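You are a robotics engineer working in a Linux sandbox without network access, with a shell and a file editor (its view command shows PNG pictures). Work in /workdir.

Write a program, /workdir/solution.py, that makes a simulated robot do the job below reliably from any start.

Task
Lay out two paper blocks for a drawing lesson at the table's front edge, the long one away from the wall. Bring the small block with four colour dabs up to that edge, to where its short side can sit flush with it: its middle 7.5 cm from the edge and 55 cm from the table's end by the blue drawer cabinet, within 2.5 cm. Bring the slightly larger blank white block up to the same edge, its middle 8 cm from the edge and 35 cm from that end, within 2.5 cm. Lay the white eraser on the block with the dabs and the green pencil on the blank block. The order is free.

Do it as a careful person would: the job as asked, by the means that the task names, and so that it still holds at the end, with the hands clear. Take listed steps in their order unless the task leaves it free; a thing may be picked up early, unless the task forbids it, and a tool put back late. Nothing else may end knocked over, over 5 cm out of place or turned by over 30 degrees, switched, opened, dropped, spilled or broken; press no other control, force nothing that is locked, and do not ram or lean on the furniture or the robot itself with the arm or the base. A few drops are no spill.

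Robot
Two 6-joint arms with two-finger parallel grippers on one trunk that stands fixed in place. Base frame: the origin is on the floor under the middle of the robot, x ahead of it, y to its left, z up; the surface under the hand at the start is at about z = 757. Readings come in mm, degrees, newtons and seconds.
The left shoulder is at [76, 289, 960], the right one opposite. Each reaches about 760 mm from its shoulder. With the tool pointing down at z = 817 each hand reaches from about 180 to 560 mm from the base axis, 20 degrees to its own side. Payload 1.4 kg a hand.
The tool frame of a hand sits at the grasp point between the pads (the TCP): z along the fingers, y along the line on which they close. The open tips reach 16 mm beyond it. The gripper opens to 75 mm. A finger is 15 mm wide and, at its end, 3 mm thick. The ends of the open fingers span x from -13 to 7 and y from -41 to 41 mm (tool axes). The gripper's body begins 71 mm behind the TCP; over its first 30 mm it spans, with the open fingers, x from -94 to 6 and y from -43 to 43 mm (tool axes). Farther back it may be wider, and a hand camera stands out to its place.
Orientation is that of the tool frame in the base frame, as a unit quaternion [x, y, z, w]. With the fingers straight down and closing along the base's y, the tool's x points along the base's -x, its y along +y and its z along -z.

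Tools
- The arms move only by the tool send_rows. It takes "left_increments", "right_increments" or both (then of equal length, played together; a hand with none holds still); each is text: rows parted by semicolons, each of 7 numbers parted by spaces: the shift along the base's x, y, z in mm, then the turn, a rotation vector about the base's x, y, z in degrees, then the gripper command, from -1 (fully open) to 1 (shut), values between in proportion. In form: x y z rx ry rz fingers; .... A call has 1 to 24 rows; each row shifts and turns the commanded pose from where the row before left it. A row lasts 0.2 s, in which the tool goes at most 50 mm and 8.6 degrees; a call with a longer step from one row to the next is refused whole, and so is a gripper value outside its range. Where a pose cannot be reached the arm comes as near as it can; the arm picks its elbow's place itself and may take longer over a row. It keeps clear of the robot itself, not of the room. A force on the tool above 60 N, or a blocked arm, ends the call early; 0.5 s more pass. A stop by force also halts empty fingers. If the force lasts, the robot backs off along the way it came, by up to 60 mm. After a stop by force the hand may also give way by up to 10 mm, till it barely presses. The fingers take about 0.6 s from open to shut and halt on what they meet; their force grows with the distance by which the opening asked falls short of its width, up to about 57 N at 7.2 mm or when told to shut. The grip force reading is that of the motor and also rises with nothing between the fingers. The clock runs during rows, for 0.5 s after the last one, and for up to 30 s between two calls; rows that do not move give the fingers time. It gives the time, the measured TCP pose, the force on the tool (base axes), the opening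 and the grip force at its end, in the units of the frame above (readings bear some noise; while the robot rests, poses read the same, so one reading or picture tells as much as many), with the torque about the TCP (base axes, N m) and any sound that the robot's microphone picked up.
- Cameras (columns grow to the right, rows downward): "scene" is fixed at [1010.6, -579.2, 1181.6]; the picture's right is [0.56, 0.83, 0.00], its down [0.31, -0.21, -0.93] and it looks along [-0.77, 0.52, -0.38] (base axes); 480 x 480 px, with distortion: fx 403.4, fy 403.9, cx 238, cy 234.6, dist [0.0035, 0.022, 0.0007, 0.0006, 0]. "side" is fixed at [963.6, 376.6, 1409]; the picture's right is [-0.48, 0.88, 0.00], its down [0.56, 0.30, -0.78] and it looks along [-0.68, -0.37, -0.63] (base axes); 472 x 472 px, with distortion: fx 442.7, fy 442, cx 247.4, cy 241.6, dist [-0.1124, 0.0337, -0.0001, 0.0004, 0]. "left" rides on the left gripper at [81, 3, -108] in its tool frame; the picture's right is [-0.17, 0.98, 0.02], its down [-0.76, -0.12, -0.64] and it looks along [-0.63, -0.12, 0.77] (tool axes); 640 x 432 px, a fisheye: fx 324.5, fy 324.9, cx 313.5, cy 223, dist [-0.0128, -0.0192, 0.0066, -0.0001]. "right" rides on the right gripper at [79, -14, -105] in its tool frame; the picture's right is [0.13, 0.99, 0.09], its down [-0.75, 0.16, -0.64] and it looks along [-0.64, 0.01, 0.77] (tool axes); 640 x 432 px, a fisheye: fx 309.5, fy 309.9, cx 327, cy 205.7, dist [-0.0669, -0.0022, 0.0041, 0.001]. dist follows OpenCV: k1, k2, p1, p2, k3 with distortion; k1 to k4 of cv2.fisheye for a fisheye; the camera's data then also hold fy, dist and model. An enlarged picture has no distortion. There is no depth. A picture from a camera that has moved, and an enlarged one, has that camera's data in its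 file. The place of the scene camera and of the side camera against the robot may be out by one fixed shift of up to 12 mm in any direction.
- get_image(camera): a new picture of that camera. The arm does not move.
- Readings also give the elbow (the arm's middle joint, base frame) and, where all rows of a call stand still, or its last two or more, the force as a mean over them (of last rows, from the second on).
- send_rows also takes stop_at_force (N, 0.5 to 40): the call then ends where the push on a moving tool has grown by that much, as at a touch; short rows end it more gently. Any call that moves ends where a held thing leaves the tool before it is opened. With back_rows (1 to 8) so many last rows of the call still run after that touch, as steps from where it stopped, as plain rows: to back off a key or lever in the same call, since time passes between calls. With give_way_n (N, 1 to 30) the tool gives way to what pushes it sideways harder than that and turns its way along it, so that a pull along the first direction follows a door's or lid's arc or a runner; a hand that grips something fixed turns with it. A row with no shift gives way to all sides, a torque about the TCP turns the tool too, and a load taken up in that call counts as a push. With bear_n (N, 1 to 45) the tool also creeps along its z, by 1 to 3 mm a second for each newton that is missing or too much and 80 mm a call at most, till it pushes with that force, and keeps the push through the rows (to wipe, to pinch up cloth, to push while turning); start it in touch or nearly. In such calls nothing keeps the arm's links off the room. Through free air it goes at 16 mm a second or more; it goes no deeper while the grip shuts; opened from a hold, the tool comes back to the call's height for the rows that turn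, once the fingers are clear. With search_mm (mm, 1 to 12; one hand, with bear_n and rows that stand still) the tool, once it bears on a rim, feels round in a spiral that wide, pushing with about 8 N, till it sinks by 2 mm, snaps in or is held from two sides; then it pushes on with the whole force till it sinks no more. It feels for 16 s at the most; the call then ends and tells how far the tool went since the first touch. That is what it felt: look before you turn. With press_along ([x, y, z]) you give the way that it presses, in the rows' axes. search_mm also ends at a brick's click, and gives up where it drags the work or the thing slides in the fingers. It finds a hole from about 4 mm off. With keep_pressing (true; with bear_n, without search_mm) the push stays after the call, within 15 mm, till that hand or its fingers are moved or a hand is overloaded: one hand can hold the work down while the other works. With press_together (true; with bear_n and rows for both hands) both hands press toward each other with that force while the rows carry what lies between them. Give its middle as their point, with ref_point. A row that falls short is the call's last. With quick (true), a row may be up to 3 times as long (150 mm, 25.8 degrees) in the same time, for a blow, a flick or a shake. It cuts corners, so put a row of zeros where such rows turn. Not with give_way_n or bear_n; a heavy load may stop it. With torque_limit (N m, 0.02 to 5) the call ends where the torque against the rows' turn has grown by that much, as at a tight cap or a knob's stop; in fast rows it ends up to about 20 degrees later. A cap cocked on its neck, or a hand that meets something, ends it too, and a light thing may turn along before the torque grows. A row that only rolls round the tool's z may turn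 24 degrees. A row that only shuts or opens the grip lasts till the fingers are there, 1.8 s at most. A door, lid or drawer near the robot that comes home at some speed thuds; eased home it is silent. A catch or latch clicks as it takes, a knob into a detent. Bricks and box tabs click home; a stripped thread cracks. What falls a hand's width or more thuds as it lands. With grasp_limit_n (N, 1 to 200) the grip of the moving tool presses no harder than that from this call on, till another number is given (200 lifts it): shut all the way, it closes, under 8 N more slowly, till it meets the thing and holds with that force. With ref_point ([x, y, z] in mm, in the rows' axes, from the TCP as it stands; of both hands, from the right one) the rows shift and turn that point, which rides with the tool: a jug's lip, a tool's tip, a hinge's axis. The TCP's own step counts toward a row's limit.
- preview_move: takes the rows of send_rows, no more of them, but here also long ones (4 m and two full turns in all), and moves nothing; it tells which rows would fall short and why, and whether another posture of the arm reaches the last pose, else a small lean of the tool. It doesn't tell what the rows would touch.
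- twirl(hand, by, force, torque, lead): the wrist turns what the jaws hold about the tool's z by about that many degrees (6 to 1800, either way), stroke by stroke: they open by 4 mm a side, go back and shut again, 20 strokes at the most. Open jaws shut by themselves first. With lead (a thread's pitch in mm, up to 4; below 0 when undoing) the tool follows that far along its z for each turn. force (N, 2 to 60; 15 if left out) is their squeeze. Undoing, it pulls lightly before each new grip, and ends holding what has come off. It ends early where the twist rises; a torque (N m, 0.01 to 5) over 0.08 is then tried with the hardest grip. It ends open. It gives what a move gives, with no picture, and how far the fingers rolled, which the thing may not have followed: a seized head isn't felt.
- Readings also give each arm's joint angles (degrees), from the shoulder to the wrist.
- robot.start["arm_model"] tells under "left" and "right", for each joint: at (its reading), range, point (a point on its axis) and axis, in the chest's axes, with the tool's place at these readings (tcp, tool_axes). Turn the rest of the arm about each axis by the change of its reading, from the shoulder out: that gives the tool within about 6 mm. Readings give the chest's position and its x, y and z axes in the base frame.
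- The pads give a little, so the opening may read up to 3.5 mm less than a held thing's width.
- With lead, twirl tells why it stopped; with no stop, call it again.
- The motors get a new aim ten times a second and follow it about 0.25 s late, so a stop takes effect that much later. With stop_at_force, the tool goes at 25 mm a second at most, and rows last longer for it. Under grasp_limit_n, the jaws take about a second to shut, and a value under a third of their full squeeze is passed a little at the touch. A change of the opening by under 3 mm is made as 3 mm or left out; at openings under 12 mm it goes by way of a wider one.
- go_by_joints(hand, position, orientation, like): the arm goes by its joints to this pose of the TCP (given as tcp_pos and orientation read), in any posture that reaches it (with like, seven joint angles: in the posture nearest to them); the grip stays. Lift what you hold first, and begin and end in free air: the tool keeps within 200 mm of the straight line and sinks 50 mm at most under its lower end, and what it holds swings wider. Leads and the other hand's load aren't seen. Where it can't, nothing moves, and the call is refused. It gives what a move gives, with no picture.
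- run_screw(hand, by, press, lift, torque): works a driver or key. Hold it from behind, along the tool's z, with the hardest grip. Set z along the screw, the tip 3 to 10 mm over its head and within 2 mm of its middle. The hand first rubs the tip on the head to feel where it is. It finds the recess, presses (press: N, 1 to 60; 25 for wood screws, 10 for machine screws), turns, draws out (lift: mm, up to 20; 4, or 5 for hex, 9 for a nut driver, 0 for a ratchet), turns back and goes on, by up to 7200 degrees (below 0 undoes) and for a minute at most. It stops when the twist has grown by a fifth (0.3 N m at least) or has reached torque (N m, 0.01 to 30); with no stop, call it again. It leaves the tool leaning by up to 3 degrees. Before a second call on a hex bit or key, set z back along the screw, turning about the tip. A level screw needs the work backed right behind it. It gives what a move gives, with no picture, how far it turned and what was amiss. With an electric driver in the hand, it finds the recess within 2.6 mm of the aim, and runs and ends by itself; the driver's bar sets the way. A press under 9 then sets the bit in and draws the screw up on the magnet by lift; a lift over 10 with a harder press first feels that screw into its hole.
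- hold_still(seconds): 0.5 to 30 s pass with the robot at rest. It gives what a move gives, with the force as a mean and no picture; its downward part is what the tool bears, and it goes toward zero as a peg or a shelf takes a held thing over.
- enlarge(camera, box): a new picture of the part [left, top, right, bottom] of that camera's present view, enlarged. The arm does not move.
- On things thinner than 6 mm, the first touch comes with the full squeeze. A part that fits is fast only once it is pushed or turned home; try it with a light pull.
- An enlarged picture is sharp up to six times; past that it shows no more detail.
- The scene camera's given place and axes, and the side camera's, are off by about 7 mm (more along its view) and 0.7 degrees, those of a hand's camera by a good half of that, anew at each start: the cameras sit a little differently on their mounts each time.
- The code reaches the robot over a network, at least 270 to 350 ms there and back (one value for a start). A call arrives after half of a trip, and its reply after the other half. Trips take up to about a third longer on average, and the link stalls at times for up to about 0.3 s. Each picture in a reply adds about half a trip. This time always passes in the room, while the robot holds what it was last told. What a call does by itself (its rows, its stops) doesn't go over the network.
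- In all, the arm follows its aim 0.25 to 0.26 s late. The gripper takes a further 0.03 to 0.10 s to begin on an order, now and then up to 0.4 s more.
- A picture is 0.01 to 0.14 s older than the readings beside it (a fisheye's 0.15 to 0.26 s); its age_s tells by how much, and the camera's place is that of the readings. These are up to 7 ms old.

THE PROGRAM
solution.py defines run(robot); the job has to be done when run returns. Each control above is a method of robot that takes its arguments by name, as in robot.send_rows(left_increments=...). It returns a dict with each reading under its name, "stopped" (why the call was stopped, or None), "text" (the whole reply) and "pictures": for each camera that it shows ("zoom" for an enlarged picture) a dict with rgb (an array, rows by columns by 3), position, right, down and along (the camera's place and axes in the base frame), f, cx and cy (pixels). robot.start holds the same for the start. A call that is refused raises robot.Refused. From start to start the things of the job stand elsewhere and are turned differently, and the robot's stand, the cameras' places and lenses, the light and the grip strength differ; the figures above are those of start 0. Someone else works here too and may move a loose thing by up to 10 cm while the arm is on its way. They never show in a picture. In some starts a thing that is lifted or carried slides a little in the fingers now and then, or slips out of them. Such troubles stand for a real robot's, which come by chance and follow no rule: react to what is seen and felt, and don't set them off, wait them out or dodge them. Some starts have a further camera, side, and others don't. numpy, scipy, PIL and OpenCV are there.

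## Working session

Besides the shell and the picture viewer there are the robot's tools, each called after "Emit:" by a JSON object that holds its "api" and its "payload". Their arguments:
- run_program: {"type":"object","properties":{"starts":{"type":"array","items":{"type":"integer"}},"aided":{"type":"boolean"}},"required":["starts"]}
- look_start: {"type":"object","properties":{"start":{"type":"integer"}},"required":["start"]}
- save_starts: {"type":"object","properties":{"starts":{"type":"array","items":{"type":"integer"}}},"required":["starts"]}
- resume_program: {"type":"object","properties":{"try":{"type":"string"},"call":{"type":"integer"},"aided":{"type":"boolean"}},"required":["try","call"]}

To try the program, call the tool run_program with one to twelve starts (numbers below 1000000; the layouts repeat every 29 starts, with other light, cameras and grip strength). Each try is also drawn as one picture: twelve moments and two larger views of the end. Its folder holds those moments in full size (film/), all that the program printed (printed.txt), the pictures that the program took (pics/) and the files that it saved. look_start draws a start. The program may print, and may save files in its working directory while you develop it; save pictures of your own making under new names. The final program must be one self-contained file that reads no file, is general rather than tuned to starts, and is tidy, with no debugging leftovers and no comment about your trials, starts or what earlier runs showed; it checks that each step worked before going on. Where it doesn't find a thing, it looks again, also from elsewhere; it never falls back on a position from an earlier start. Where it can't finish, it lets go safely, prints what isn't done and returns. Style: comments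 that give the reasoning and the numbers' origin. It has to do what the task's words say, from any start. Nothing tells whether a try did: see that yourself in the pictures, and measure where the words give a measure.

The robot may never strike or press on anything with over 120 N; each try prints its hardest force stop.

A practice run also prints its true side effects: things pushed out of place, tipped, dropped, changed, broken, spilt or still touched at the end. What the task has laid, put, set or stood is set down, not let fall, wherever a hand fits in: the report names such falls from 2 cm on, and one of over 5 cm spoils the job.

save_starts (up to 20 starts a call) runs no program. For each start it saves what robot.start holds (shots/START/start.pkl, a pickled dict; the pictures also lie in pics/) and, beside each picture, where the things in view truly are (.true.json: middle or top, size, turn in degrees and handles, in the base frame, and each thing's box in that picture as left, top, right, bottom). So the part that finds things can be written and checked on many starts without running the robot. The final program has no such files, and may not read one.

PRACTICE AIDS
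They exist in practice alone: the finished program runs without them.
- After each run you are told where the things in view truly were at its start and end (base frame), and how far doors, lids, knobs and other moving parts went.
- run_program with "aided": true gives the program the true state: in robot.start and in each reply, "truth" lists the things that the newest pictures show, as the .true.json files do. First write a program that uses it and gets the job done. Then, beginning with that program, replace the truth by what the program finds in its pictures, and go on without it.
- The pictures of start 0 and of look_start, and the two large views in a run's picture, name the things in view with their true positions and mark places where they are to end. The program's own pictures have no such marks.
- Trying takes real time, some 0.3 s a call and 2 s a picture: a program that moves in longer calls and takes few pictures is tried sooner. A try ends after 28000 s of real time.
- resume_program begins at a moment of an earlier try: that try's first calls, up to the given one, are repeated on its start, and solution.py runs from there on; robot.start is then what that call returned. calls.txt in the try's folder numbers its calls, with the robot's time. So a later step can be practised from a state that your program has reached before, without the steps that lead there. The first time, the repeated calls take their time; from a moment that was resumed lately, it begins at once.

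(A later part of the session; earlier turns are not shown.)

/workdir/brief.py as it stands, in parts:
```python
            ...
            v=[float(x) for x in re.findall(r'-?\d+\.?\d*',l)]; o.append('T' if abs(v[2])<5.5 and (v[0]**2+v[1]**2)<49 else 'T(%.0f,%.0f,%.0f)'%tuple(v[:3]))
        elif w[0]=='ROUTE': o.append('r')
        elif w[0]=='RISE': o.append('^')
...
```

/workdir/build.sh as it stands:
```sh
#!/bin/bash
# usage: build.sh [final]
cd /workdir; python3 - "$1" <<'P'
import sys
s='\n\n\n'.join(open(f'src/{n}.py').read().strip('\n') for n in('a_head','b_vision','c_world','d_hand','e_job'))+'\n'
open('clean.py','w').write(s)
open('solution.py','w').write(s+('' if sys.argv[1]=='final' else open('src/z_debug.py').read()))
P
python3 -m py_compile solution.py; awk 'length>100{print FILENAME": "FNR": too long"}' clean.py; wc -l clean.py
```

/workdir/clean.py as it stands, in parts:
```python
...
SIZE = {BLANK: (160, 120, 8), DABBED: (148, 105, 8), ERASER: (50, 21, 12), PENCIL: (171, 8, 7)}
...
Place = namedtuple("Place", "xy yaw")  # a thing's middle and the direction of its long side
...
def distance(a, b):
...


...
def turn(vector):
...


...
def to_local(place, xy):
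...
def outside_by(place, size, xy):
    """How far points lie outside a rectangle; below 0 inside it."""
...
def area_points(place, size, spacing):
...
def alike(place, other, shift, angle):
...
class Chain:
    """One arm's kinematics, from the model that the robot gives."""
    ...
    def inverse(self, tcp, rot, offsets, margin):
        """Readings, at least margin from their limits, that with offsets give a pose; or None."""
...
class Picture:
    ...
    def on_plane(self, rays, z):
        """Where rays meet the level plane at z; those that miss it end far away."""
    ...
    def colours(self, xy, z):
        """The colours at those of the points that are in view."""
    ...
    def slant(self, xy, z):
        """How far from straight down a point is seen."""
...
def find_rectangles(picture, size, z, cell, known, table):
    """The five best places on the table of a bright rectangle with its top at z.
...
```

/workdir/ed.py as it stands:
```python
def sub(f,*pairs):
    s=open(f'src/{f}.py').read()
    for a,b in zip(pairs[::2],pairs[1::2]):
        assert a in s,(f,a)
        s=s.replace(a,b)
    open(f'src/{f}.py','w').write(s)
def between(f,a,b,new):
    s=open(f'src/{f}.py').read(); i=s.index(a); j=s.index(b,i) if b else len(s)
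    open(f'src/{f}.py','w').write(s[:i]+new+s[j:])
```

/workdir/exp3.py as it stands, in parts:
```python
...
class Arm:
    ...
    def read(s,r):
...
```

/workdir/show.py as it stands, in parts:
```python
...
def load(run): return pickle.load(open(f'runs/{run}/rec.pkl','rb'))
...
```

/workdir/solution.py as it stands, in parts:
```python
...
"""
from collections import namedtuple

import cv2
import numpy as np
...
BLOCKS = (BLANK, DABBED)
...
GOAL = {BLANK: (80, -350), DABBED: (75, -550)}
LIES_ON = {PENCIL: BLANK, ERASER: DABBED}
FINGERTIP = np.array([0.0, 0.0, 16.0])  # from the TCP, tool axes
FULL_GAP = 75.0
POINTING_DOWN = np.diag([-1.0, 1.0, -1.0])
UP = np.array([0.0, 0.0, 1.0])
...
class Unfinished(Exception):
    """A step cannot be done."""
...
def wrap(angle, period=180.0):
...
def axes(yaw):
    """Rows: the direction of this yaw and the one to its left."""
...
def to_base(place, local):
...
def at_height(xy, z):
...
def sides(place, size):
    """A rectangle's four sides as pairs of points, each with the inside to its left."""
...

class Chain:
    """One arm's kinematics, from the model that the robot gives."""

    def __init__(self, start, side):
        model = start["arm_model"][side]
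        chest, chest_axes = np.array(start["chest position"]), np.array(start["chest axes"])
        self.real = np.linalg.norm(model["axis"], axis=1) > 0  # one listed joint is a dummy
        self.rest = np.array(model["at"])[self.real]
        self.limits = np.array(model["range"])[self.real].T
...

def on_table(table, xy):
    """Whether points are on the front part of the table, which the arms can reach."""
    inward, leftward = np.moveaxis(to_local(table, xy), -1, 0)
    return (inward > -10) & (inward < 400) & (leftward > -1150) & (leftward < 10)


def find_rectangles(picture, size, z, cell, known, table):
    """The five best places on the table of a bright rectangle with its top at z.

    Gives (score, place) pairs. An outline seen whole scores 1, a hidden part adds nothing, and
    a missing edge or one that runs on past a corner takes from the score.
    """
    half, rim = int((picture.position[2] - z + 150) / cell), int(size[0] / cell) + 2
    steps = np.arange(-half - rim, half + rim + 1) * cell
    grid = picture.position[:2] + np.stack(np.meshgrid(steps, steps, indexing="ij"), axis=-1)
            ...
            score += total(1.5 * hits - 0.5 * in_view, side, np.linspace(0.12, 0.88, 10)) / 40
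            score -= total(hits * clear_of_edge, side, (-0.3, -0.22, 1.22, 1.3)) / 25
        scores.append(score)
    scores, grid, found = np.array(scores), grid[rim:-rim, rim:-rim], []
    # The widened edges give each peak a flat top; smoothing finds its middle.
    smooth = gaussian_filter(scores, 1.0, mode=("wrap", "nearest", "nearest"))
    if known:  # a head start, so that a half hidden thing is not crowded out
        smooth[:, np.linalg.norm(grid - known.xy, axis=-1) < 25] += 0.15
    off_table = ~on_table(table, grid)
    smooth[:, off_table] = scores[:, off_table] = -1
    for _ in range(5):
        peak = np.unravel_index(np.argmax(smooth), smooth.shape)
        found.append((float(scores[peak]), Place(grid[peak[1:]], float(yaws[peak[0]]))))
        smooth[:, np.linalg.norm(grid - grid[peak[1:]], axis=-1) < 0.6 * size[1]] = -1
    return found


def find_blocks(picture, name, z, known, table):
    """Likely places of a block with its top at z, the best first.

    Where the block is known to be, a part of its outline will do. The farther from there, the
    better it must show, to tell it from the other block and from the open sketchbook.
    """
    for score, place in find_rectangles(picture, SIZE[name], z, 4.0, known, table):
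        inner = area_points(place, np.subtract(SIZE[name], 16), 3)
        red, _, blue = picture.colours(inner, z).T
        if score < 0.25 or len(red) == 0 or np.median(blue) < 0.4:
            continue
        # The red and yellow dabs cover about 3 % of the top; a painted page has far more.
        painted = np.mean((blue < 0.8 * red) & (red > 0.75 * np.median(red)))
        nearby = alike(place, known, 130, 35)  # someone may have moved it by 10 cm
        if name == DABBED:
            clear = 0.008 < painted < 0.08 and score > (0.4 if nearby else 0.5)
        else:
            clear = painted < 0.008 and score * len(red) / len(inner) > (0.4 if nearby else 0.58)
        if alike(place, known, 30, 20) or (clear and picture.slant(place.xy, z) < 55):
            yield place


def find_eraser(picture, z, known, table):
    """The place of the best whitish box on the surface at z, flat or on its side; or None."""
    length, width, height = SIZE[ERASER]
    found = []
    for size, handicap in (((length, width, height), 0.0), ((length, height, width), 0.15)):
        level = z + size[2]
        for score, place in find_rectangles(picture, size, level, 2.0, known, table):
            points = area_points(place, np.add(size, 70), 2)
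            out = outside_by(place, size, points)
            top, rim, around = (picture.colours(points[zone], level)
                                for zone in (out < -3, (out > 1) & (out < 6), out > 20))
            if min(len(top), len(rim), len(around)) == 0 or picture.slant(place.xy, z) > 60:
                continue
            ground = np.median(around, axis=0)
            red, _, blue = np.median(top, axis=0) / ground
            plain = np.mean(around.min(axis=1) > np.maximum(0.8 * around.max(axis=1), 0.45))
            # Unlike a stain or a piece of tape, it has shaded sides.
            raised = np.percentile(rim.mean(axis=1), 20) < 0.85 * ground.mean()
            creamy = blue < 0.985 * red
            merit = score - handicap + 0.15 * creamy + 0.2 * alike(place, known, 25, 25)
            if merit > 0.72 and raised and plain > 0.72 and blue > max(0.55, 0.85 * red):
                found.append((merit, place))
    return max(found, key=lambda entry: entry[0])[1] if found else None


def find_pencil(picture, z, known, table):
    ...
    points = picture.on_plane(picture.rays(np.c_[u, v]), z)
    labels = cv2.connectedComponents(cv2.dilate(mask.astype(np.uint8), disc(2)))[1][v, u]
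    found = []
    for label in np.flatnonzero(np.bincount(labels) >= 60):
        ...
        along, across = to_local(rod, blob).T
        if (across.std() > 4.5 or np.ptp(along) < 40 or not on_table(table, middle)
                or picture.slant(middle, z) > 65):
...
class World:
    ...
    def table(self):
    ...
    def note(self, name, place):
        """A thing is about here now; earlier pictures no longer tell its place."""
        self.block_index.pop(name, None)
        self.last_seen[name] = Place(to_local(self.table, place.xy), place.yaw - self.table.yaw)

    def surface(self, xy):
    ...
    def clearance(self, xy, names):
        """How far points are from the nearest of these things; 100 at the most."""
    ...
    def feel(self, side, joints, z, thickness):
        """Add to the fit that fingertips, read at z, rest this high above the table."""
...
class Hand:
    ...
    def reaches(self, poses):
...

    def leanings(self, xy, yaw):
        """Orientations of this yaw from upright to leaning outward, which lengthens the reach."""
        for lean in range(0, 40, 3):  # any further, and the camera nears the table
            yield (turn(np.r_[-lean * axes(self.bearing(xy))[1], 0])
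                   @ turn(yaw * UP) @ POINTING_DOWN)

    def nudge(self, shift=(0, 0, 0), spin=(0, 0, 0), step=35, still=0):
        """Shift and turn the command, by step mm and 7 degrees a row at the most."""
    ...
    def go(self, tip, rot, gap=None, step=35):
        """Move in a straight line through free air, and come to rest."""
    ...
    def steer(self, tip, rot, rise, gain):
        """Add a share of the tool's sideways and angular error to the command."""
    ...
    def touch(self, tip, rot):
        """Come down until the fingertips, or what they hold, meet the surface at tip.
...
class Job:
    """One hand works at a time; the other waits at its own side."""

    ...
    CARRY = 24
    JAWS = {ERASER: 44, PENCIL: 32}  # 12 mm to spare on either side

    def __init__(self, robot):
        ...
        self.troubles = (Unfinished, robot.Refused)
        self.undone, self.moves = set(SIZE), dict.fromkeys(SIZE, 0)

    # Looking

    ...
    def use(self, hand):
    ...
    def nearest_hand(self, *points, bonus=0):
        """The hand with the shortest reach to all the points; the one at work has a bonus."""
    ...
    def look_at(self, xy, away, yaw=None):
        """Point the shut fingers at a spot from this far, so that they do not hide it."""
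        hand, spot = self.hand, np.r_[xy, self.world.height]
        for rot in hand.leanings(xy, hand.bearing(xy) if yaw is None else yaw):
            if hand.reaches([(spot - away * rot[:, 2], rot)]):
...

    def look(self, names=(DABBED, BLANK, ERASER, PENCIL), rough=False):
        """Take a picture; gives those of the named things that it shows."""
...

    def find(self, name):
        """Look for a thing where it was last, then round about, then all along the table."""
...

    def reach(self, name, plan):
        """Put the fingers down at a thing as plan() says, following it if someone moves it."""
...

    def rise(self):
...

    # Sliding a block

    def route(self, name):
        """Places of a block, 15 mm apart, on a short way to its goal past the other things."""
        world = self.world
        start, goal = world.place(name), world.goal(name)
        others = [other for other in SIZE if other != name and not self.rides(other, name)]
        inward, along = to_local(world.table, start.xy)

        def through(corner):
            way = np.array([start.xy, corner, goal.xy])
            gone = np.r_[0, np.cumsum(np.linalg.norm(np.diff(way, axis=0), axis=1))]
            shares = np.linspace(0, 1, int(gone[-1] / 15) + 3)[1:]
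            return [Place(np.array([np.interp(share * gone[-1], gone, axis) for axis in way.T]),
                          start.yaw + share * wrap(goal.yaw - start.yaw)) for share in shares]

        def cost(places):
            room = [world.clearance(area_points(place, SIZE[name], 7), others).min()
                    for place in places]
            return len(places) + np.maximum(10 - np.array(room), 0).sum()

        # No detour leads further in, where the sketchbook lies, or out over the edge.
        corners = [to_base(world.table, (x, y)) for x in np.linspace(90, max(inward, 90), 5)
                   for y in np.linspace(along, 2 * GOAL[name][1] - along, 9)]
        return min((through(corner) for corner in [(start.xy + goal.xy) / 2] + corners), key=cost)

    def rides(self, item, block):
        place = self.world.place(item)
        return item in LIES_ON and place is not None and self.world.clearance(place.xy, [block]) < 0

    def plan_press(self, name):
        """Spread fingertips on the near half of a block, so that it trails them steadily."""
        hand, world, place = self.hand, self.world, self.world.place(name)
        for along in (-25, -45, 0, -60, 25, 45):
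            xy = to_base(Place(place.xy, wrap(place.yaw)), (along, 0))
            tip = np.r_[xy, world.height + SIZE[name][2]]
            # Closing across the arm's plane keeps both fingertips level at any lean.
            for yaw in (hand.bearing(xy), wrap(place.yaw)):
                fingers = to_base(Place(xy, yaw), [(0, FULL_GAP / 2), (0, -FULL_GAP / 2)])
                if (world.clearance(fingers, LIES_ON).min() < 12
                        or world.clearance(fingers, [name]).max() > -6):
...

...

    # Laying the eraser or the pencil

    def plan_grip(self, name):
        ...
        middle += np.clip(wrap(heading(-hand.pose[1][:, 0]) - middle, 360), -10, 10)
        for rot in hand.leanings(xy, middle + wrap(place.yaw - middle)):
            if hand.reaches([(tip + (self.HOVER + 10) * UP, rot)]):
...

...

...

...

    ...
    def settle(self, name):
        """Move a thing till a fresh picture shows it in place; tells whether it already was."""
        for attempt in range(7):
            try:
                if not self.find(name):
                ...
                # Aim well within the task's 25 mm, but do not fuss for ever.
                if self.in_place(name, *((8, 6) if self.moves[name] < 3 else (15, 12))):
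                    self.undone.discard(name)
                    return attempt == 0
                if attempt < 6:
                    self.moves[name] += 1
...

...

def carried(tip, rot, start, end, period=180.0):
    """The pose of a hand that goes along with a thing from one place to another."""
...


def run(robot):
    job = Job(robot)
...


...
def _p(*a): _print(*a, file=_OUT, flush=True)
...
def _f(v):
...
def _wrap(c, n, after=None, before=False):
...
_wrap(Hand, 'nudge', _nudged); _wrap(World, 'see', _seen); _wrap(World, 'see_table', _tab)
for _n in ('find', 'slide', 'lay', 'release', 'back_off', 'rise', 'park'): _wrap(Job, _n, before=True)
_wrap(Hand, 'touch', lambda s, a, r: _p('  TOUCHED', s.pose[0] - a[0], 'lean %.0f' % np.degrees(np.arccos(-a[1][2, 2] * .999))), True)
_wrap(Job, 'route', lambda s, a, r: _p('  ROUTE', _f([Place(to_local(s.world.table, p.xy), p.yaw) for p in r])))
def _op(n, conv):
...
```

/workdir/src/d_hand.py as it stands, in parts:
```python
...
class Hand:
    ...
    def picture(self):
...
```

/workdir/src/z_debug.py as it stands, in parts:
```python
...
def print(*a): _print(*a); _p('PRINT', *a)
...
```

```bash
cd /workdir && export OMP_NUM_THREADS=1 OPENBLAS_NUM_THREADS=1 && sed -n '/SLIDE/,/FIND/p' runs/009_start13/out.txt | head -48 | cut -c1-135; grep -B12 PRINT runs/009_start13/out.txt | head -14 | cut -c1-135
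```

```text
SLIDE [blank block] call 15
PARK [] call 15
     r t 31.4 tip [ 251.7 -328.6  968.2] lag [ 1.9  1.4 -0.6] [ 0.  -0.1 -0. ] F [ 3.5 -0.4  1.7] gap 0.0 37.2  
     l t 35.5 tip [464.   19.2 825.5] lag [ 1.5 -0.3  8.4] [-0.9 -0.6  0.8] F [-2.4  3.2 -0.3] gap 74.8 0.0  
   PIC 17 left edges [0] table (347 436 -6.3) 758.7 dq [ 0.1 -0.1 -0.3 -2.4 -0.4  2.2]
      saw blank block (487 17 -6.3) table (185 -401 -0.0) 4
TOUCH [[462.   20.2 767. ] ] call 18
     l t 37.9 tip [463.8  19.6 795.4] lag [ 1.7 -0.4  8.2] [-0.7 -0.6  0.8] F [0.  0.2 2.1] gap 74.8 0.0  
     l t 39.0 tip [460.7  21.4 786.4] lag [-0.1  1.   3.5] [-0.5  0.   0.7] F [-5.1  2.5  1. ] gap 74.8 0.0  
     l t 40.2 tip [462.   21.9 784.6] lag [0.4 2.1 5.6] [-0.3  0.1  0.8] F [ 1.  -2.3  0.2] gap 74.8 0.1  
     l t 41.4 tip [463.6  19.2 782.2] lag [1.9 0.6 7.1] [-0.6 -0.4  0.6] F [ 6.  -3.5 -0.3] gap 74.8 0.0  
     l t 42.5 tip [461.9  20.1 776.8] lag [1.2 0.8 5.8] [-0.5 -0.2  0.6] F [-8.   5.9  1.9] gap 74.8 0.2  
     l t 43.6 tip [463.   19.4 775.7] lag [2.2 0.2 8.6] [-0.6 -0.5  0.6] F [-1.8  1.6  1.3] gap 74.8 0.0  
     l t 44.8 tip [463.   19.6 771. ] lag [2.2 0.4 7.9] [-0.6 -0.5  0.6] F [-5.   3.1  2.3] gap 74.8 0.1  
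     l t 45.9 tip [462.9  19.5 770.6] lag [ 2.1  0.3 11.5] [-0.6 -0.5  0.6] F [-0.1  1.1  2.1] gap 74.8 0.0  
     l t 46.9 tip [463.   19.6 770.7] lag [ 2.2  0.4 15.6] [-0.6 -0.5  0.6] F [ 1.1 -0.5  3.7] gap 74.8 0.1  
  TOUCHED [ 1.  -0.6  3.6] lean 7
   PIC 27 left edges [0] table (347 436 -6.3) 759.0 dq [ 0.1 -0.1 -0.3 -2.3 -0.4  2.2]
      saw blank block (487 17 -6.4) table (185 -401 -0.1) 4
     l t 49.0 tip [463.6  20.3 769.5] lag [ 2.1  0.4 19.4] [-0.6 -0.5  0.6] F [ 2.1 -0.8  5.8] gap 74.8 0.1  
  ROUTE [(173 -395 -6.3) (162 -390 -6.3) (150 -384 -6.3) (138 -378 -6.3) (127 -373 -6.3) (115 -367 -6.3) (103 -361 -6.3) (92 -356 -6.3)
     l t 50.3 tip [463.1  20.1 769.5] lag [12.  -6.3 18.9] [-1.8 -2.5  0.5] F [ 6.3 -5.   6.9] gap 74.8 0.1  
     l t 51.8 tip [457.9  24.1 769.4] lag [ 27.2 -15.6  18.4] [-3.8 -6.   0.4] F [ 7.  -3.7  5. ] gap 74.8 0.0  
     l t 53.5 tip [438.4  36.6 769.1] lag [ 34.3 -19.6  18.5] [-4.8 -8.1 -0.1] F [ 3.5 -1.2  3.4] gap 74.8 0.0  
     l t 55.0 tip [417.5  51.7 767.9] lag [ 32.3 -16.   18.2] [-3.8 -7.4 -0.9] F [ 6.8 -3.   5.4] gap 74.8 0.3  
     l t 56.2 tip [398.5  61.5 760.9] lag [22.6 -9.5 11.5] [-2.2 -5.3 -0.9] F [ 6.1 -4.3  6.1] gap 74.8 0.1  
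     l t 57.2 tip [398.8  61.1 760.7] lag [23.5 -9.9 14.7] [-2.2 -5.2 -0.7] F [ 6.2 -3.5  6.5] gap 74.8 0.0  
     l t 58.6 tip [397.9  61.7 761.2] lag [ 33.9 -16.1  15.9] [-3.8 -7.2 -0.7] F [ 6.7 -4.   6. ] gap 74.8 0.0  
     l t 60.1 tip [386.   68.3 760.8] lag [ 43.4 -22.7  15.6] [-5.2 -9.4 -0.9] F [ 3.8 -2.9  6.9] gap 74.8 0.1  
     l t 61.8 tip [373.4  74.1 760.8] lag [ 51.3 -30.4  16.1] [ -6.6 -11.5  -1.4] F [ 6.3 -4.8  7.8] gap 74.8 0.0  
     l t 63.1 tip [368.1  78.8 760.5] lag [ 54.2 -33.7  16.1] [ -7.1 -12.3  -1.6] F [ 3.4 -2.4  4.9] gap 74.8 0.1  
     l t 64.2 tip [363.4  82.1 760.6] lag [ 52.7 -33.8  16.5] [ -6.9 -12.2  -1.5] F [ 3.6 -4.5  8.6] gap 74.8 0.0  
RISE [] call 40
     l t 66.5 tip [365.2  80.3 761. ] lag [ 1.7 -1.7  6.2] [-0.5 -0.4 -0.2] F [-0.7 -0.5  3.5] gap 74.8 0.1  
     l t 67.8 tip [362.6  82.1 761.3] lag [-0.8  0.  -1.3] [ 0.  -0.  -0.1] F [ 2.6 -2.4 -2.5] gap 74.8 0.0  
     l t 68.8 tip [360.9  83.7 761.4] lag [-2.4  1.5 -4.1] [0.2 0.3 0. ] F [ 2.  -2.2 -1.9] gap 74.8 0.1  
     l t 70.0 tip [360.1  84.3 764. ] lag [-3.1  2.1 -4.5] [0.3 0.5 0. ] F [-1.8  0.5 -1.8] gap 74.8 0.0  
     l t 71.5 tip [359.2  85.  812.9] lag [-3.8  2.6 -5.6] [ 0.5  0.8 -0.1] F [-0.5  0.6 -3.3] gap 74.8 0.0  
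FIND [blank block] call 45
SLIDE [blank block] call 49
     l t 81.3 tip [456.9  26.3 823.2] lag [-4.1  4.5  5.5] [0.1 0.3 0.5] F [-4.   2.9 -0.1] gap 75.2 0.0  
   PIC 50 left edges [0] table (348 436 -6.4) 759.8 dq [ 0.1  0.1 -0.2 -2.5 -0.4  2.1]
      saw blank block (486 19 -6.4) table (183 -399 -0.0) 4
TOUCH [[460.8  21.7 767.9] ] call 51
     l t 83.7 tip [461.2  23.3 794. ] lag [0.2 1.7 6.1] [-0.3 -0.5  0.5] F [-8.   6.9  0. ] gap 75.2 0.1  
     l t 84.8 tip [459.7  23.8 788.3] lag [-1.   3.1  4.5] [-0.2 -0.1  0.7] F [-5.8  4.6  0.8] gap 75.2 0.1  
     l t 85.9 tip [460.3  22.9 784.9] lag [-1.   3.5  5.1] [-0.2 -0.1  0.6] F [-6.1  4.2  0.7] gap 75.2 0.1  
     l t 87.0 tip [460.8  22.  781.6] lag [-0.9  3.3  5.8] [-0.2 -0.1  0.5] F [-3.9  3.9  0.1] gap 75.2 0.1  
     l t 229.4 tip [460.4  20.8 769.6] lag [ 1.4  0.8 12.7] [-0.8 -0.5  0.4] F [-2.8  1.7  2.5] gap 75.2 0.0  
     l t 230.5 tip [460.4  20.9 769.3] lag [ 1.4  0.8 16.4] [-0.5 -0.6  0.4] F [-2.8  0.7  5.2] gap 75.2 0.1  
  TOUCHED [ 2.5 -2.8  0.5] lean 7
   PIC 163 left edges [0] table (350 436 -6.6) 760.7 dq [-0.1  0.1 -0.3 -2.5 -0.4  1.9]
      saw blank block (483 21 -6.5) table (180 -398 0.1) 4
     l t 232.5 tip [460.6  21.1 769. ] lag [ 1.4  0.8 20.3] [-0.5 -0.6  0.4] F [-2.8  1.6  5.2] gap 75.2 0.0  
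  ROUTE [(168 -392 -6.5) (157 -387 -6.5) (146 -382 -6.5) (135 -377 -6.5) (124 -371 -6.5) (113 -366 -6.6) (102 -361 -6.6) (91 -355 -6.6)
     l t 233.8 tip [460.7  21.5 769. ] lag [11.2 -5.  19.8] [-1.7 -2.6  0.3] F [ 4.8 -3.7  6. ] gap 75.2 0.0  
     l t 235.3 tip [455.1  25.5 769. ] lag [ 25.4 -13.1  19.4] [-3.8 -6.2  0.3] F [ 0.3 -0.7  2.7] gap 75.2 0.1  
     l t 236.8 tip [436.8  36.5 768.9] lag [ 32.4 -16.9  19.8] [-4.9 -7.9 -0.6] F [ 2.6 -0.9  3.9] gap 75.2 0.0  
     l t 238.5 tip [417.   49.4 768.3] lag [ 30.4 -15.   19.8] [-3.9 -7.5 -0.8] F [ 2.1 -0.6  6.2] gap 75.2 0.2  
     l t 239.6 tip [406.2  58.9 767.2] lag [ 28.2 -10.3  18.9] [-2.7 -6.7 -0.5] F [ 6.9 -4.4  7.1] gap 75.2 0.1  
PRINT blank block: the left hand was stopped: stopped in row 1 (left hand): the force on the tool passed its limit at 60 N (the reading
--
```

```bash
cd /workdir && export OMP_NUM_THREADS=1 OPENBLAS_NUM_THREADS=1 && cat > lay29.py <<'E'
import json,glob,pickle,numpy as np,clean as S
def truth(s):
    d={}
    for g in sorted(glob.glob(f'shots/{s}/**/*.true.json',recursive=True)):
        j=json.load(open(g)); j=j if isinstance(j,list) else j.get('things',j)
        for t in j: d[t['name']]=t
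    return d
if __name__=='__main__':
    d=truth(20)
    for k,v in d.items():
        if 'pan' not in k: print({a:b for a,b in v.items() if a!='box'})
    st=pickle.load(open('shots/0/start.pkl','rb')); C=S.Chain(st,'left'); print(C.limits,C.points)
    for lean in range(0,60,6):
        o=[]
        for z in (752,775,820):
            rot=S.turn((0,-lean,0))@S.POINTING_DOWN
            o.append(max(x for x in range(400,850,5) if C.inverse(np.array([x,289,z])-rot@S.FINGERTIP,rot,np.zeros(6),3) is not None)-C.points[0,0])
        print(lean,np.round(o))
E
python3 lay29.py; python3 show.py 009_start15:$(grep -A3 'LAY .eraser' runs/009_start15/out.txt | grep PIC | awk '{print $2}' | paste -sd,); grep -v '^     [lr] t' runs/009_start15/out.txt | grep 'saw eraser\|LAY\|PRINT' | cut -c1-70 | head -20
```

```text
{'name': 'postcard block', 'centre': [389.0, -178.0, 756.0], 'size': [105.0, 148.0, 8.0], 'yaw': -91.0, 'tilt': 0, 'foot_top_z': [752.0, 760.0]}
{'name': 'painting table front', 'top': [354.0, -395.0, 752.0], 'size': [1500.0, 220.0], 'yaw': -91.0}
{'name': 'sketch block', 'centre': [399.0, 96.0, 756.0], 'size': [120.0, 160.0, 8.0], 'yaw': -91.0, 'tilt': 0, 'foot_top_z': [752.0, 760.0]}
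{'name': 'eraser', 'centre': [422.0, -360.0, 758.0], 'size': [50.0, 21.0, 12.0], 'yaw': -113.0, 'tilt': 0, 'foot_top_z': [752.0, 764.0]}
{'name': 'sketching pencil', 'centre': [320.0, 327.0, 755.0], 'size': [171.0, 8.0, 7.0], 'yaw': 86.0, 'tilt': 0, 'foot_top_z': [752.0, 758.0]}
{'name': 'round brush', 'centre': [566.0, -357.0, 766.0], 'size': [182.0, 12.0, 12.0], 'yaw': 84.0, 'tilt': 1, 'foot_top_z': [759.0, 774.0]}
{'name': 'sketchbook cover', 'centre': [724.0, -137.0, 753.0], 'handles': [[624.0, -21.0, 753.0]], 'moves': 'turns', 'axis': [-1.0, 0.09, 0.0], 'pivot': [714.0, -255.0, 758.0], 'now': 180.0, 'shut_open': [0.0, 180.0]}
{'name': 'painted page', 'centre': [704.0, -366.0, 760.0], 'handles': [[585.0, -458.0, 760.0]], 'moves': 'turns', 'axis': [-1.0, 0.09, 0.0], 'pivot': [714.0, -255.0, 758.0], 'now': -0.0, 'shut_open': [0.0, 180.0]}
{'name': 'sketchbook', 'centre': [704.0, -362.0, 761.0], 'size': [236.0, 287.0, 19.0], 'yaw': -95.0, 'tilt': 0, 'foot_top_z': [752.0, 771.0]}
[[-148.  -88.    2.  -88.    2. -118.]
 [ 173.  118.  175.   88.  178.  118.]] [[  59.97     299.906    919.1    ]
 [  76.37114  288.50764  960.     ]
 [ 160.47695  230.41605 1203.4    ]
 [ 365.79113   88.63658 1166.7    ]
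 [ 398.5934    65.93986 1092.9    ]
 [ 366.39115   88.43664 1057.4    ]]
0 [490. 485. 475.]
6 [515. 510. 505.]
12 [540. 540. 530.]
18 [570. 565. 560.]
24 [595. 595. 585.]
30 [625. 620. 615.]
36 [650. 645. 640.]
42 [675. 670. 665.]
48 [695. 695. 690.]
54 [715. 715. 715.]
      saw eraser (490 -250 -90.0) table (203 -743 -84.2) 0
      saw eraser (486 -245 -90.0) table (202 -740 -84.0) 0
      saw eraser (484 -246 -90.0) table (204 -740 -83.7) 0
      saw eraser (482 -248 -90.0) table (202 -741 -83.6) 0
      saw eraser (482 -248 -90.0) table (202 -742 -83.6) 0
      saw eraser (482 -247 -90.0) table (201 -741 -83.6) 0
      saw eraser (481 -251 -90.0) table (202 -744 -83.4) 0
LAY [eraser] call 131
      saw eraser (636 -287 -12.0) table (361 -762 -5.4) 0
      saw eraser (640 -289 -12.0) table (364 -763 -5.4) 0
PRINT eraser: the eraser is not in the jaws
      saw eraser (646 -300 6.0) table (373 -774 12.6) 0
LAY [eraser] call 150
      saw eraser (644 -308 6.0) table (371 -781 12.6) 0
PRINT eraser: the eraser is not in the jaws
      saw eraser (648 -284 -12.0) table (372 -758 -5.4) 0
LAY [eraser] call 166
      saw eraser (646 -306 6.0) table (373 -780 12.6) 0
      saw eraser (650 -311 6.0) table (378 -784 12.6) 0
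PRINT eraser: the eraser is not in the jaws
```

View /workdir/pics/m.png

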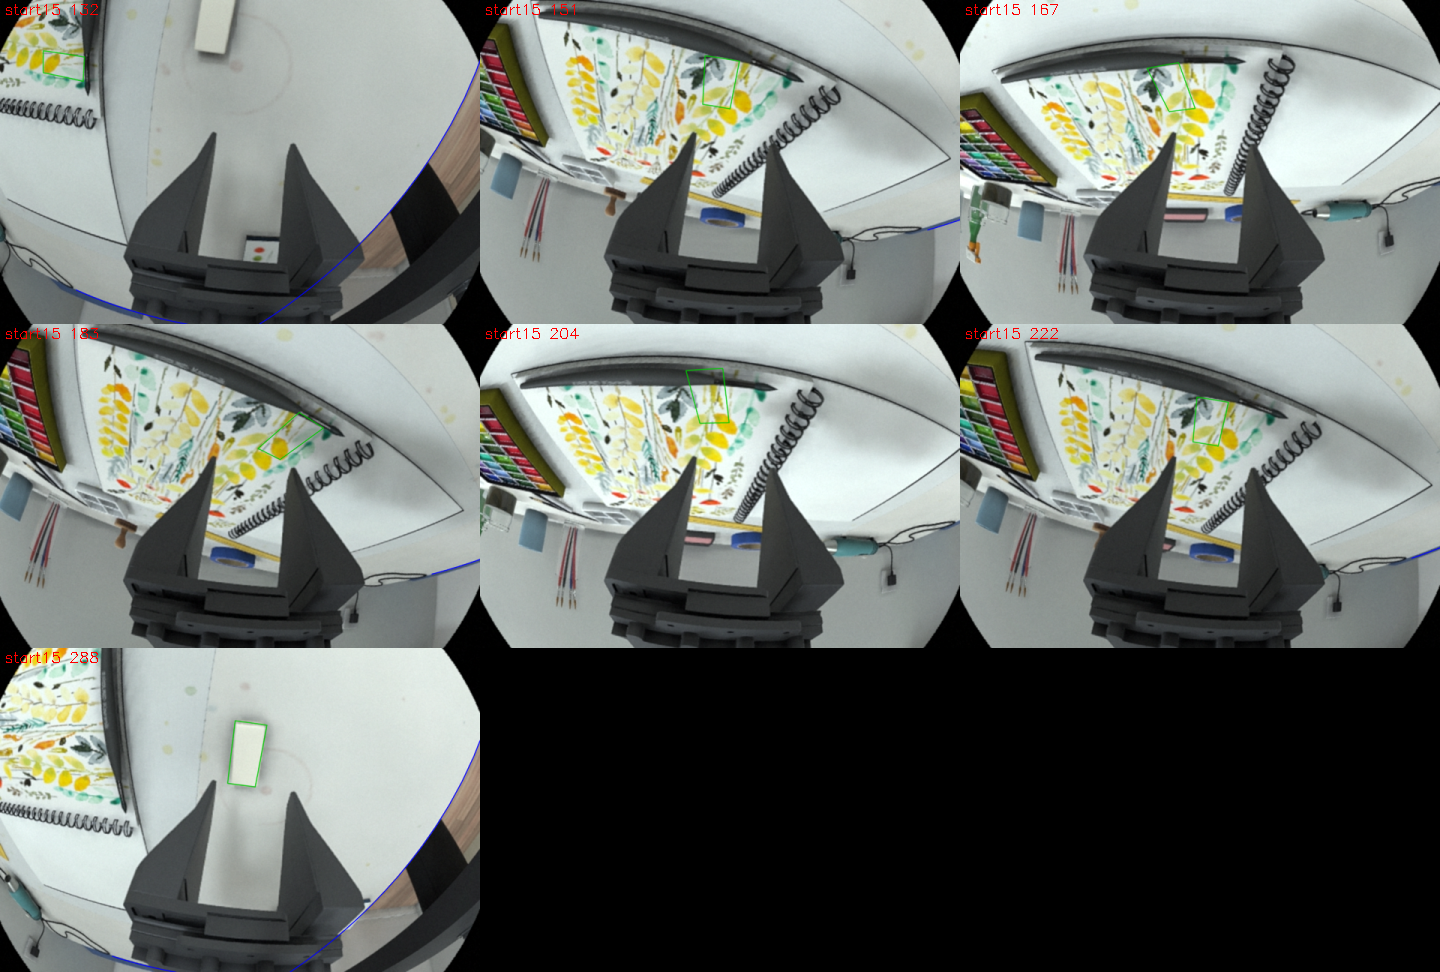

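```bash
cd /workdir && export OMP_NUM_THREADS=1 OPENBLAS_NUM_THREADS=1 && cat > ef.py <<'E'
import sys,glob,pickle,numpy as np,clean as S,show
rows=[]
for d in sorted(glob.glob('runs/00[789]_*')):
    run=d[5:]; L=show.load(run); n=0
    for i,(c,k,r) in enumerate(L):
        if c!='get_image' or 'eraser' not in k.get('seen',{}): continue
        n+=1
        if run=='009_start13' and n>8: break
        P=show.picture(L,i); T=S.Place(*k['table']); ok,kp=k['seen']['eraser']; kp=kp and S.Place(*kp); z=k['z']
        if kp and S.distance(S.to_local(T,kp.xy),(75,-550))<45: z+=8
        size=S.SIZE['eraser']; lv=z+12; ep=P.on_plane(P.edge_rays,lv)
        for sc,p in S.find_rectangles(P,size,lv,2.,kp,T):
            if sc<.35: continue
            pts=S.area_points(p,np.add(size,70),2); out=S.outside_by(p,size,pts)
            top,rim,ar=(P.colours(pts[q],lv) for q in(out<-3,(out>1)&(out<6),out>20))
            if min(len(top),len(rim),len(ar))==0 or P.slant(p.xy,z)>60: continue
            g=np.median(ar,0); red,_,blue=np.median(top,0)/g
            plain=np.mean(ar.min(1)>np.maximum(.8*ar.max(1),.45)); raised=np.percentile(rim.mean(1),20)/g.mean()
            col=np.mean((ar.min(1)<.75*ar.max(1))&(ar.max(1)>.7))
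            hue=top[:,2]/top[:,0]
            rows.append((run,i,bool(ok and S.alike(p,kp,8,15)),bool(kp and S.alike(p,kp,15,20)),*S.to_local(T,p.xy),sc,plain,raised,blue,blue/red,np.percentile(top[:,2],20)/np.percentile(top[:,2],80),np.percentile(hue,90)-np.percentile(hue,10),col,P.slant(p.xy,z)))
pickle.dump(rows,open('ef.pkl','wb'))
E
time python3 ef.py; cat > ef2.py <<'E'
import pickle,numpy as np
np.set_printoptions(precision=2,suppress=True,linewidth=200)
R=pickle.load(open('ef.pkl','rb')); X=np.array([r[2:] for r in R],float); tr=(X[:,1]>0)&(X[:,2]<310)
print('score plain raised blue b/r even huespread col slant')
for nm,m in(('true',tr),('false accepted',(X[:,0]>0)&~tr),('false',~tr)):
    print(nm,m.sum(),X[m,0].sum()); print(np.percentile(X[m,4:],[0,2,50,98,100],axis=0))
m=~tr&(X[:,5]>.72)&(X[:,6]<.85)&(X[:,7]>.55)&(X[:,8]>.85)&(X[:,10]<.1)&(X[:,11]<.06)
print(m.sum())
for j in np.flatnonzero(m)[np.argsort(-X[m,4])][:14]: print(R[j][:2],X[j,2:])
E
python3 ef2.py
```

```text
score plain raised blue b/r even huespread col slant
true 280 276.0
[[ 0.36  0.82  0.44  0.84  0.89  0.83  0.    0.   15.44]
 [ 0.4   0.9   0.47  0.88  0.9   0.95  0.    0.   16.43]
 [ 0.96  1.    0.66  0.95  0.95  0.99  0.01  0.   24.91]
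 [ 1.    1.    0.78  1.1   0.99  1.    0.02  0.08 54.71]
 [ 1.    1.    0.81  1.12  1.04  1.    0.09  0.09 56.87]]
false accepted 13 13.0
[[ 0.43  0.73  0.32  0.92  0.87  0.07  0.52  0.08 38.48]
 [ 0.45  0.73  0.33  0.92  0.87  0.07  0.52  0.08 38.52]
 [ 0.62  0.76  0.42  0.95  0.91  0.54  0.57  0.1  43.76]
 [ 0.73  0.79  0.58  1.07  0.94  0.62  1.02  0.13 46.97]
 [ 0.73  0.8   0.61  1.07  0.94  0.62  1.02  0.13 47.03]]
false 458 13.0
[[ 0.35  0.02  0.25  0.18  0.21  0.06  0.    0.    1.95]
 [ 0.35  0.05  0.28  0.27  0.35  0.08  0.01  0.    8.06]
 [ 0.46  0.67  0.43  0.97  0.96  0.73  0.37  0.11 51.22]
 [ 0.73  1.    1.02  1.67  1.18  0.99  1.02  0.17 59.08]
 [ 0.88  1.    1.25  2.24  2.22  0.99  1.04  0.3  59.85]]
54
('007_start14', 107) [ 332.19 -743.48    0.7     0.95    0.39    0.81    1.01    0.69    0.04    0.     53.02]
('007_start9', 7) [  73.99 -721.12    0.7     1.      0.63    1.      1.      0.99    0.02    0.     47.2 ]
('009_start15', 132) [ 239.54 -809.99    0.65    1.      0.64    1.08    0.94    0.98    0.01    0.      8.27]
('009_start11', 7) [ 201.53 -828.26    0.51    1.      0.66    1.01    1.02    0.99    0.02    0.     56.94]
('009_start18', 7) [ 145.16 -746.7     0.51    1.      0.77    0.95    0.96    0.98    0.01    0.     50.58]
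('009_start20', 7) [ 195.3  -812.56    0.51    1.      0.62    1.05    0.96    0.97    0.01    0.     54.61]
('008_start28', 12) [ 164.99 -481.87    0.5     1.      0.62    1.03    1.03    0.99    0.01    0.     35.5 ]
('007_start25', 12) [ 206.3  -757.4     0.48    1.      0.54    0.93    0.96    0.99    0.01    0.     38.92]
('007_start14', 10) [ 175.26 -836.3     0.47    1.      0.69    0.97    0.96    0.99    0.      0.     29.2 ]
('008_start3', 102) [ 320.18 -495.95    0.47    1.      0.5     0.99    1.02    0.98    0.01    0.     59.16]
('008_start23', 12) [ 260.53 -783.63    0.44    0.83    0.53    0.97    0.96    0.99    0.01    0.     44.65]
('009_start7', 164) [  26.32 -306.48    0.44    0.87    0.43    0.99    1.02    0.88    0.08    0.      4.47]
('009_start15', 279) [  23.39 -294.07    0.44    0.85    0.57    1.06    1.03    0.92    0.02    0.      6.05]
('007_start16', 7) [ 354.41 -438.41    0.44    1.      0.28    1.      1.      0.99    0.      0.     49.87]
real	2m26.260s
user	2m24.240s
sys	0m1.972s
```

```bash
cd /workdir && export OMP_NUM_THREADS=1 OPENBLAS_NUM_THREADS=1 && python3 - <<'E'
from ed import *
between('b_vision','def on_table(','def find_rectangles','''def may_lie(xy, known, table):
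    """Whether points are on the table's front part, and near a thing's known place if any."""
    inward, leftward = np.moveaxis(to_local(table, xy), -1, 0)
    # Someone may move a thing by 10 cm; the rest is for the errors of two sightings.
    near = known is None or np.linalg.norm(xy - known.xy, axis=-1) < 140
    return near & (inward > -10) & (inward < 400) & (leftward > -1150) & (leftward < 10)


''')
sub('b_vision','''    off_table = ~on_table(table, grid)
    smooth[:, off_table] = scores[:, off_table] = -1
''','''    ruled_out = ~may_lie(grid, known, table)
    smooth[:, ruled_out] = scores[:, ruled_out] = -1
''','not on_table(table, middle)','not may_lie(middle, known, table)',
'nearby = alike(place, known, 130, 35)  # someone may have moved it by 10 cm','nearby = alike(place, known, 130, 35)',
'''            # Unlike a stain or a piece of tape, it has shaded sides.
            raised = np.percentile(rim.mean(axis=1), 20) < 0.85 * ground.mean()
''','''            # Unlike a stain or a piece of tape it has shaded sides, unlike a painting an even top.
            raised = np.percentile(rim.mean(axis=1), 20) < 0.85 * ground.mean()
            even = np.percentile(top[:, 2], 20) > 0.8 * np.percentile(top[:, 2], 80)
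''','if merit > 0.72 and raised and plain > 0.72 and blue > max(0.55, 0.85 * red):','if merit > 0.72 and raised and even and plain > 0.6 and blue > max(0.6, 0.85 * red):')
sub('c_world','''        self.block_index.pop(name, None)
        self.last_seen[name] = Place(to_local(self.table, place.xy), place.yaw - self.table.yaw)
''','''        self.forget(name)
        self.last_seen[name] = Place(to_local(self.table, place.xy), place.yaw - self.table.yaw)

    def forget(self, name):
        self.block_index.pop(name, None)
        self.last_seen.pop(name, None)
''')
sub('d_hand','''    def leanings(self, xy, yaw):
        """Orientations of this yaw from upright to leaning outward, which lengthens the reach."""
        for lean in range(0, 40, 3):  # any further, and the camera nears the table
            yield (turn(np.r_[-lean * axes(self.bearing(xy))[1], 0])
                   @ turn(yaw * UP) @ POINTING_DOWN)

''','')
sub('a_head','''class Chain:''','''def way_through(start, corner, end):
    """Places 15 mm apart on the way from start round a corner to end, turning evenly."""
    points = np.array([start.xy, corner, end.xy])
    gone = np.r_[0, np.cumsum(np.linalg.norm(np.diff(points, axis=0), axis=1))]
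    return [Place(np.array([np.interp(share * gone[-1], gone, axis) for axis in points.T]),
                  start.yaw + share * wrap(end.yaw - start.yaw))
            for share in np.linspace(0, 1, int(gone[-1] / 15) + 3)[1:]]


def carried(tip, rot, start, end, period=180.0):
    """The pose of a hand that goes along with a thing from one place to another."""
    spin = turn(wrap(end.yaw - start.yaw, period) * UP)
    return np.r_[end.xy, 0] + spin @ (tip - np.r_[start.xy, 0]), spin @ rot


def leanings(yaw, outward):
    """Orientations of this yaw, from upright to pointing outward, which lengthens the reach."""
    for lean in range(0, 40, 3):  # any further, and the camera nears the table
        yield turn(np.r_[-lean * axes(outward)[1], 0]) @ turn(yaw * UP) @ POINTING_DOWN


class Chain:''')
between('e_job','def carried(','def run(','')
sub('e_job','hand.leanings(xy, hand.bearing(xy) if yaw is None else yaw)','leanings(hand.bearing(xy) if yaw is None else yaw, hand.bearing(xy))',
'hand.leanings(xy, middle + wrap(place.yaw - middle))','leanings(middle + wrap(place.yaw - middle), hand.bearing(xy))',
'''        self.undone, self.moves = set(SIZE), dict.fromkeys(SIZE, 0)
''','''        self.undone, self.moves = set(SIZE), dict.fromkeys(SIZE, 0)
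        self.follows = {}  # by block: whether it went along with the fingers in its last drag
''')
between('e_job','    def find(self, name):','    def reach(','''    def search(self, name, spots, away):
        for xy in spots:
            self.use(self.nearest_hand(xy, bonus=40))
            if self.look_at(xy, away) and name in self.look():
                return True
        return False

    def find(self, name):
        """Look for a thing where it was last, then round about, then all along the table."""
        world, known = self.world, self.world.place(name)
        about = [(0, 0), (90, 0), (-30, 90), (-30, -90)]
        if known and (self.search(name, [known.xy], 140)
                      or self.search(name, known.xy + about, 220)):
            return True
        world.forget(name)
        spots = [(inward, along) for inward in (120, 230, 40) for along in range(-120, -1100, -230)]
        if self.search(name, to_base(world.table, spots), 220):
            return True
        print(f"The {name} was not found.")
        return False

''')
between('e_job','    # Sliding a block','    # Laying the eraser','''    # Sliding a block

    def riders(self, block):
        world = self.world
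        return [item for item in LIES_ON
                if world.place(item) and world.clearance(world.place(item).xy, [block]) < 0]

    def room(self, block, place):
        """How far a block at this place would be from the things that lie on the table."""
        others = set(SIZE) - {block, *self.riders(block)}
        return self.world.clearance(area_points(place, SIZE[block], 7), others).min()

    def route(self, name):
        """Places of a block on a short way to its goal past the other things."""
        world = self.world
        start, goal = world.place(name), world.goal(name)
        inward, along = to_local(world.table, start.xy)
        # No detour leads further in, where the sketchbook lies, or out over the edge.
        corners = [to_base(world.table, (x, y)) for x in np.linspace(90, max(inward, 90), 5)
                   for y in np.linspace(along, 2 * GOAL[name][1] - along, 9)]
        ways = [way_through(start, corner, goal) for corner in [start.xy] + corners]
        return min(ways, key=lambda places: sum(
            1 + max(10 - self.room(name, place), 0) for place in places))

    def lead(self, name, tip, rot, places, lag):
        """Take a block through places by the hand, which meets it at this pose, and lift off."""
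        hand, world, start = self.hand, self.world, self.world.place(name)
        riders = {item: world.place(item) for item in self.riders(name)}
        for place in places + places[-1:] * 2:  # the arm trails, so let it catch up
            hand.steer(*carried(tip, rot, start, place), np.clip(hand.lag - lag, -3, 3), gain=1)
            world.note(name, place)
            for item, (xy, yaw) in riders.items():
                world.note(item, Place(to_base(place, to_local(start, xy)),
                                       yaw + place.yaw - start.yaw))
        self.rise()

    def plan_press(self, name):
        """Spread fingertips on the near half of a block, so that it trails them steadily."""
        hand, world, place = self.hand, self.world, self.world.place(name)
        for along in (-25, -45, 0, -58, 25, 45):
            xy = to_base(Place(place.xy, wrap(place.yaw)), (along, 0))
            tip = np.r_[xy, world.height + SIZE[name][2]]
            # Closing across the arm's plane keeps both fingertips level at any lean.
            for yaw in (hand.bearing(xy), wrap(place.yaw)):
                fingers = to_base(Place(xy, yaw), [(0, FULL_GAP / 2), (0, -FULL_GAP / 2)])
                if (world.clearance(fingers, LIES_ON).min() < 12
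                        or world.clearance(fingers, [name]).max() > -6):
                    continue
                for rot in leanings(yaw, yaw):
                    above = tip + (self.HOVER + 15) * UP
                    if hand.reaches([(above, rot), carried(above, rot, place, world.goal(name))]):
                        return tip, rot, FULL_GAP
        raise Unfinished(f"the {name} is out of reach")

    def drag(self, name):
        """Draw a block toward its goal under the fingertips, and see whether it went along."""
        world = self.world
        self.use(self.nearest_hand(world.place(name).xy, world.goal(name).xy))
        self.reach(name, lambda: self.plan_press(name))
        hand = self.hand
        tcp, rot = hand.read_pose
        world.feel(hand.side, hand.joints, (tcp + rot @ FINGERTIP)[2], SIZE[name][2])
        hand.nudge(-4 * UP, still=1)
        start, (tip, rot), places = world.place(name), hand.pose, self.route(name)
        if not self.follows.get(name):  # only so far that slipping fingers stay on it
            places[1:] = takewhile(lambda place: world.clearance(
                carried(tip, rot, start, place)[0][:2], [name]) < -8, places[1:])
        self.lead(name, tip, rot, places, lag=18)  # some 9 N, far above a block's weight
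        led_to = world.place(name)
        self.follows[name] = self.find(name) and alike(world.place(name), led_to, 8, 5)

    def plan_push(self, name, hand):
        """The longest free push toward the goal with both fingertips on one side of a block.

        Gives the spot to come down at, the pose at the block and the block's places, or None.
        """
        world, plans = self.world, []
        start, goal = world.place(name), world.goal(name)
        least_room = min(8, self.room(name, start) - 1)
        length, width, thickness = SIZE[name]
        for angle, depth in ((180, length / 2), (90, width / 2), (-90, width / 2)):
            course = Place(start.xy, goal.yaw + angle)
            ahead, aside = to_local(course, goal.xy)
            # Within 15 degrees of straight ahead, a block stays square on the fingertips.
            end = to_base(course, (ahead, np.sign(aside) * min(abs(aside), 0.27 * ahead)))
            places = list(takewhile(lambda place: self.room(name, place) > least_room,
                                    way_through(start, end, Place(end, goal.yaw))))
            if ahead < 2 or not places:
                continue
            facing = Place(start.xy, course.yaw + wrap(start.yaw - goal.yaw))
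            back = max((16, 13, 10), key=lambda back: min(back, self.landing_room(
                name, facing, depth + back)))
            if self.landing_room(name, facing, depth + back) < 8:
                continue
            bearing = hand.bearing(to_base(facing, (-depth, 0)))
            yaw = bearing + wrap(facing.yaw - bearing)  # the camera toward the shoulder
            for rot in leanings(yaw, yaw):
                # A finger is 8 mm wide at its end; leaning over the block, it meets the top edge.
                overhang = thickness * max(0, axes(facing.yaw)[0] @ rot[:2, 2] / rot[2, 2])
                landing, tip = at_height(to_base(facing, [
                    (-depth - overhang - gap, 0) for gap in (back, 4)]), world.height)
                if hand.reaches([(landing + self.HOVER * UP, rot),
                                 carried(tip + self.HOVER * UP, rot, start, places[-1])]):
                    plans.append((landing, tip, rot, places))
                    break
        return min(plans, key=lambda plan: distance(plan[3][-1].xy, goal.xy), default=None)

    def landing_room(self, block, facing, behind):
        fingers = to_base(facing, [(-behind, self.PUSH_GAP / 2), (-behind, -self.PUSH_GAP / 2)])
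        return self.world.clearance(fingers, set(SIZE) - {block}).min()

    def push(self, name, hand):
        """Push a block toward its goal by one of its sides, if this hand can."""
        if not self.plan_push(name, hand):
            return False
        if hand is not self.hand:  # a hand's own picture cancels most of its errors
            self.use(hand)
            if not (self.look_at(self.world.place(name).xy, 140) and name in self.look()
                    and self.plan_push(name, hand)):
                return False
        landing, tip, rot, places = self.plan_push(name, hand)
        hand.go(landing + self.HOVER * UP, rot, self.PUSH_GAP)
        hand.touch(landing, rot)
        self.lead(name, tip, rot, [self.world.place(name)] + places, lag=9)  # barely on the table
        return True

    def slide(self, name):
        """Drag a block, unless it has shown that it holds to the table better than to fingers."""
        hands = (self.hand, self.left if self.hand is self.right else self.right)
        if self.follows.get(name, True) or not any(self.push(name, hand) for hand in hands):
            self.drag(name)

''')
sub('e_job','''    JAWS = {''','''    PUSH_GAP = 66  # fingertips well apart, yet 15 mm within the ends of a short side
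    JAWS = {''','''            # Closing across the arm's plane keeps both fingertips level at any lean.
''','''            # Closing across the arm's plane, a lean gives the most reach.
''','''        for attempt in range(7):
            try:''','''        for attempt in range(9):
            try:''','if attempt < 6:','if attempt < 8:','self.moves[name] < 3','self.moves[name] < 5','(8, 6) if','(8, 4) if')
sub('a_head','from collections import namedtuple\n','from collections import namedtuple\nfrom itertools import takewhile\n')
sub('z_debug',"('find', 'slide', 'lay',","('find', 'drag', 'lay',","_wrap(Job, 'route', lambda s, a, r: _p('  ROUTE', _f([Place(to_local(s.world.table, p.xy), p.yaw) for p in r])))",
"""_lead = Job.lead
def _led(s, name, tip, rot, places, lag):
    _p('  LEAD', 'drag' if lag > 12 else 'push', name, s.hand.side, _f([Place(to_local(s.world.table, p.xy), wrap(p.yaw - s.world.table.yaw)) for p in (s.world.place(name), places[-1])]), len(places)); _lead(s, name, tip, rot, places, lag)
Job.lead = _led
#FORCE""")
s=open('brief.py').read().replace("'SLIDE'","'DRAG'").replace("elif w[0]=='ROUTE': o.append('r')","elif w[0]=='LEAD': o.append('r' if w[1]=='drag' else 'P')"); open('brief.py','w').write(s)
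E
cat > slip.py <<'E'
import sys,glob,re,numpy as np
num=lambda s:[float(x) for x in re.findall(r'-?\d+\.?\d*',s)]
for d in [d for a in sys.argv[1:] for d in sorted(glob.glob(f'runs/{a}_*'),key=lambda s:int(s.split('start')[1]))]:
    o=[]
    for ch in open(d+'/out.txt').read().split('LEAD ')[1:]:
        h=ch.split('\n')[0]; w=h.split(); nm=w[1]+' block'; v=num(h); g=np.array((80,-350,0) if nm[0]=='b' else (75,-550,0))
        saw=[num(l.split('table')[1])[:3] for l in ch.split('\n') if 'saw '+nm in l][:1] or [[0,0,0]]
        o.append('%s%s%s(%.0f %.0f %.0f)>(%.0f %.0f %.0f)'%(w[0][0].upper(),nm[0],w[3][0],*(np.array(v[3:6])-v[:3]),*(np.array(saw[0])-v[3:6])))
    print(d[5:].replace('start',''),' '.join(o).replace('-0','0'))
E
cat > force.sh <<'E'
cd /workdir; ./build.sh; python3 - <<'P'
s=open('solution.py').read().replace('#FORCE','''_init = Job.__init__
def _i(s, r): _init(s, r); s.follows = dict.fromkeys(BLOCKS, False)
Job.__init__ = _i''')
open('solution.py','w').write(s)
P
E
bash force.sh
```

```text
1228 clean.py
```

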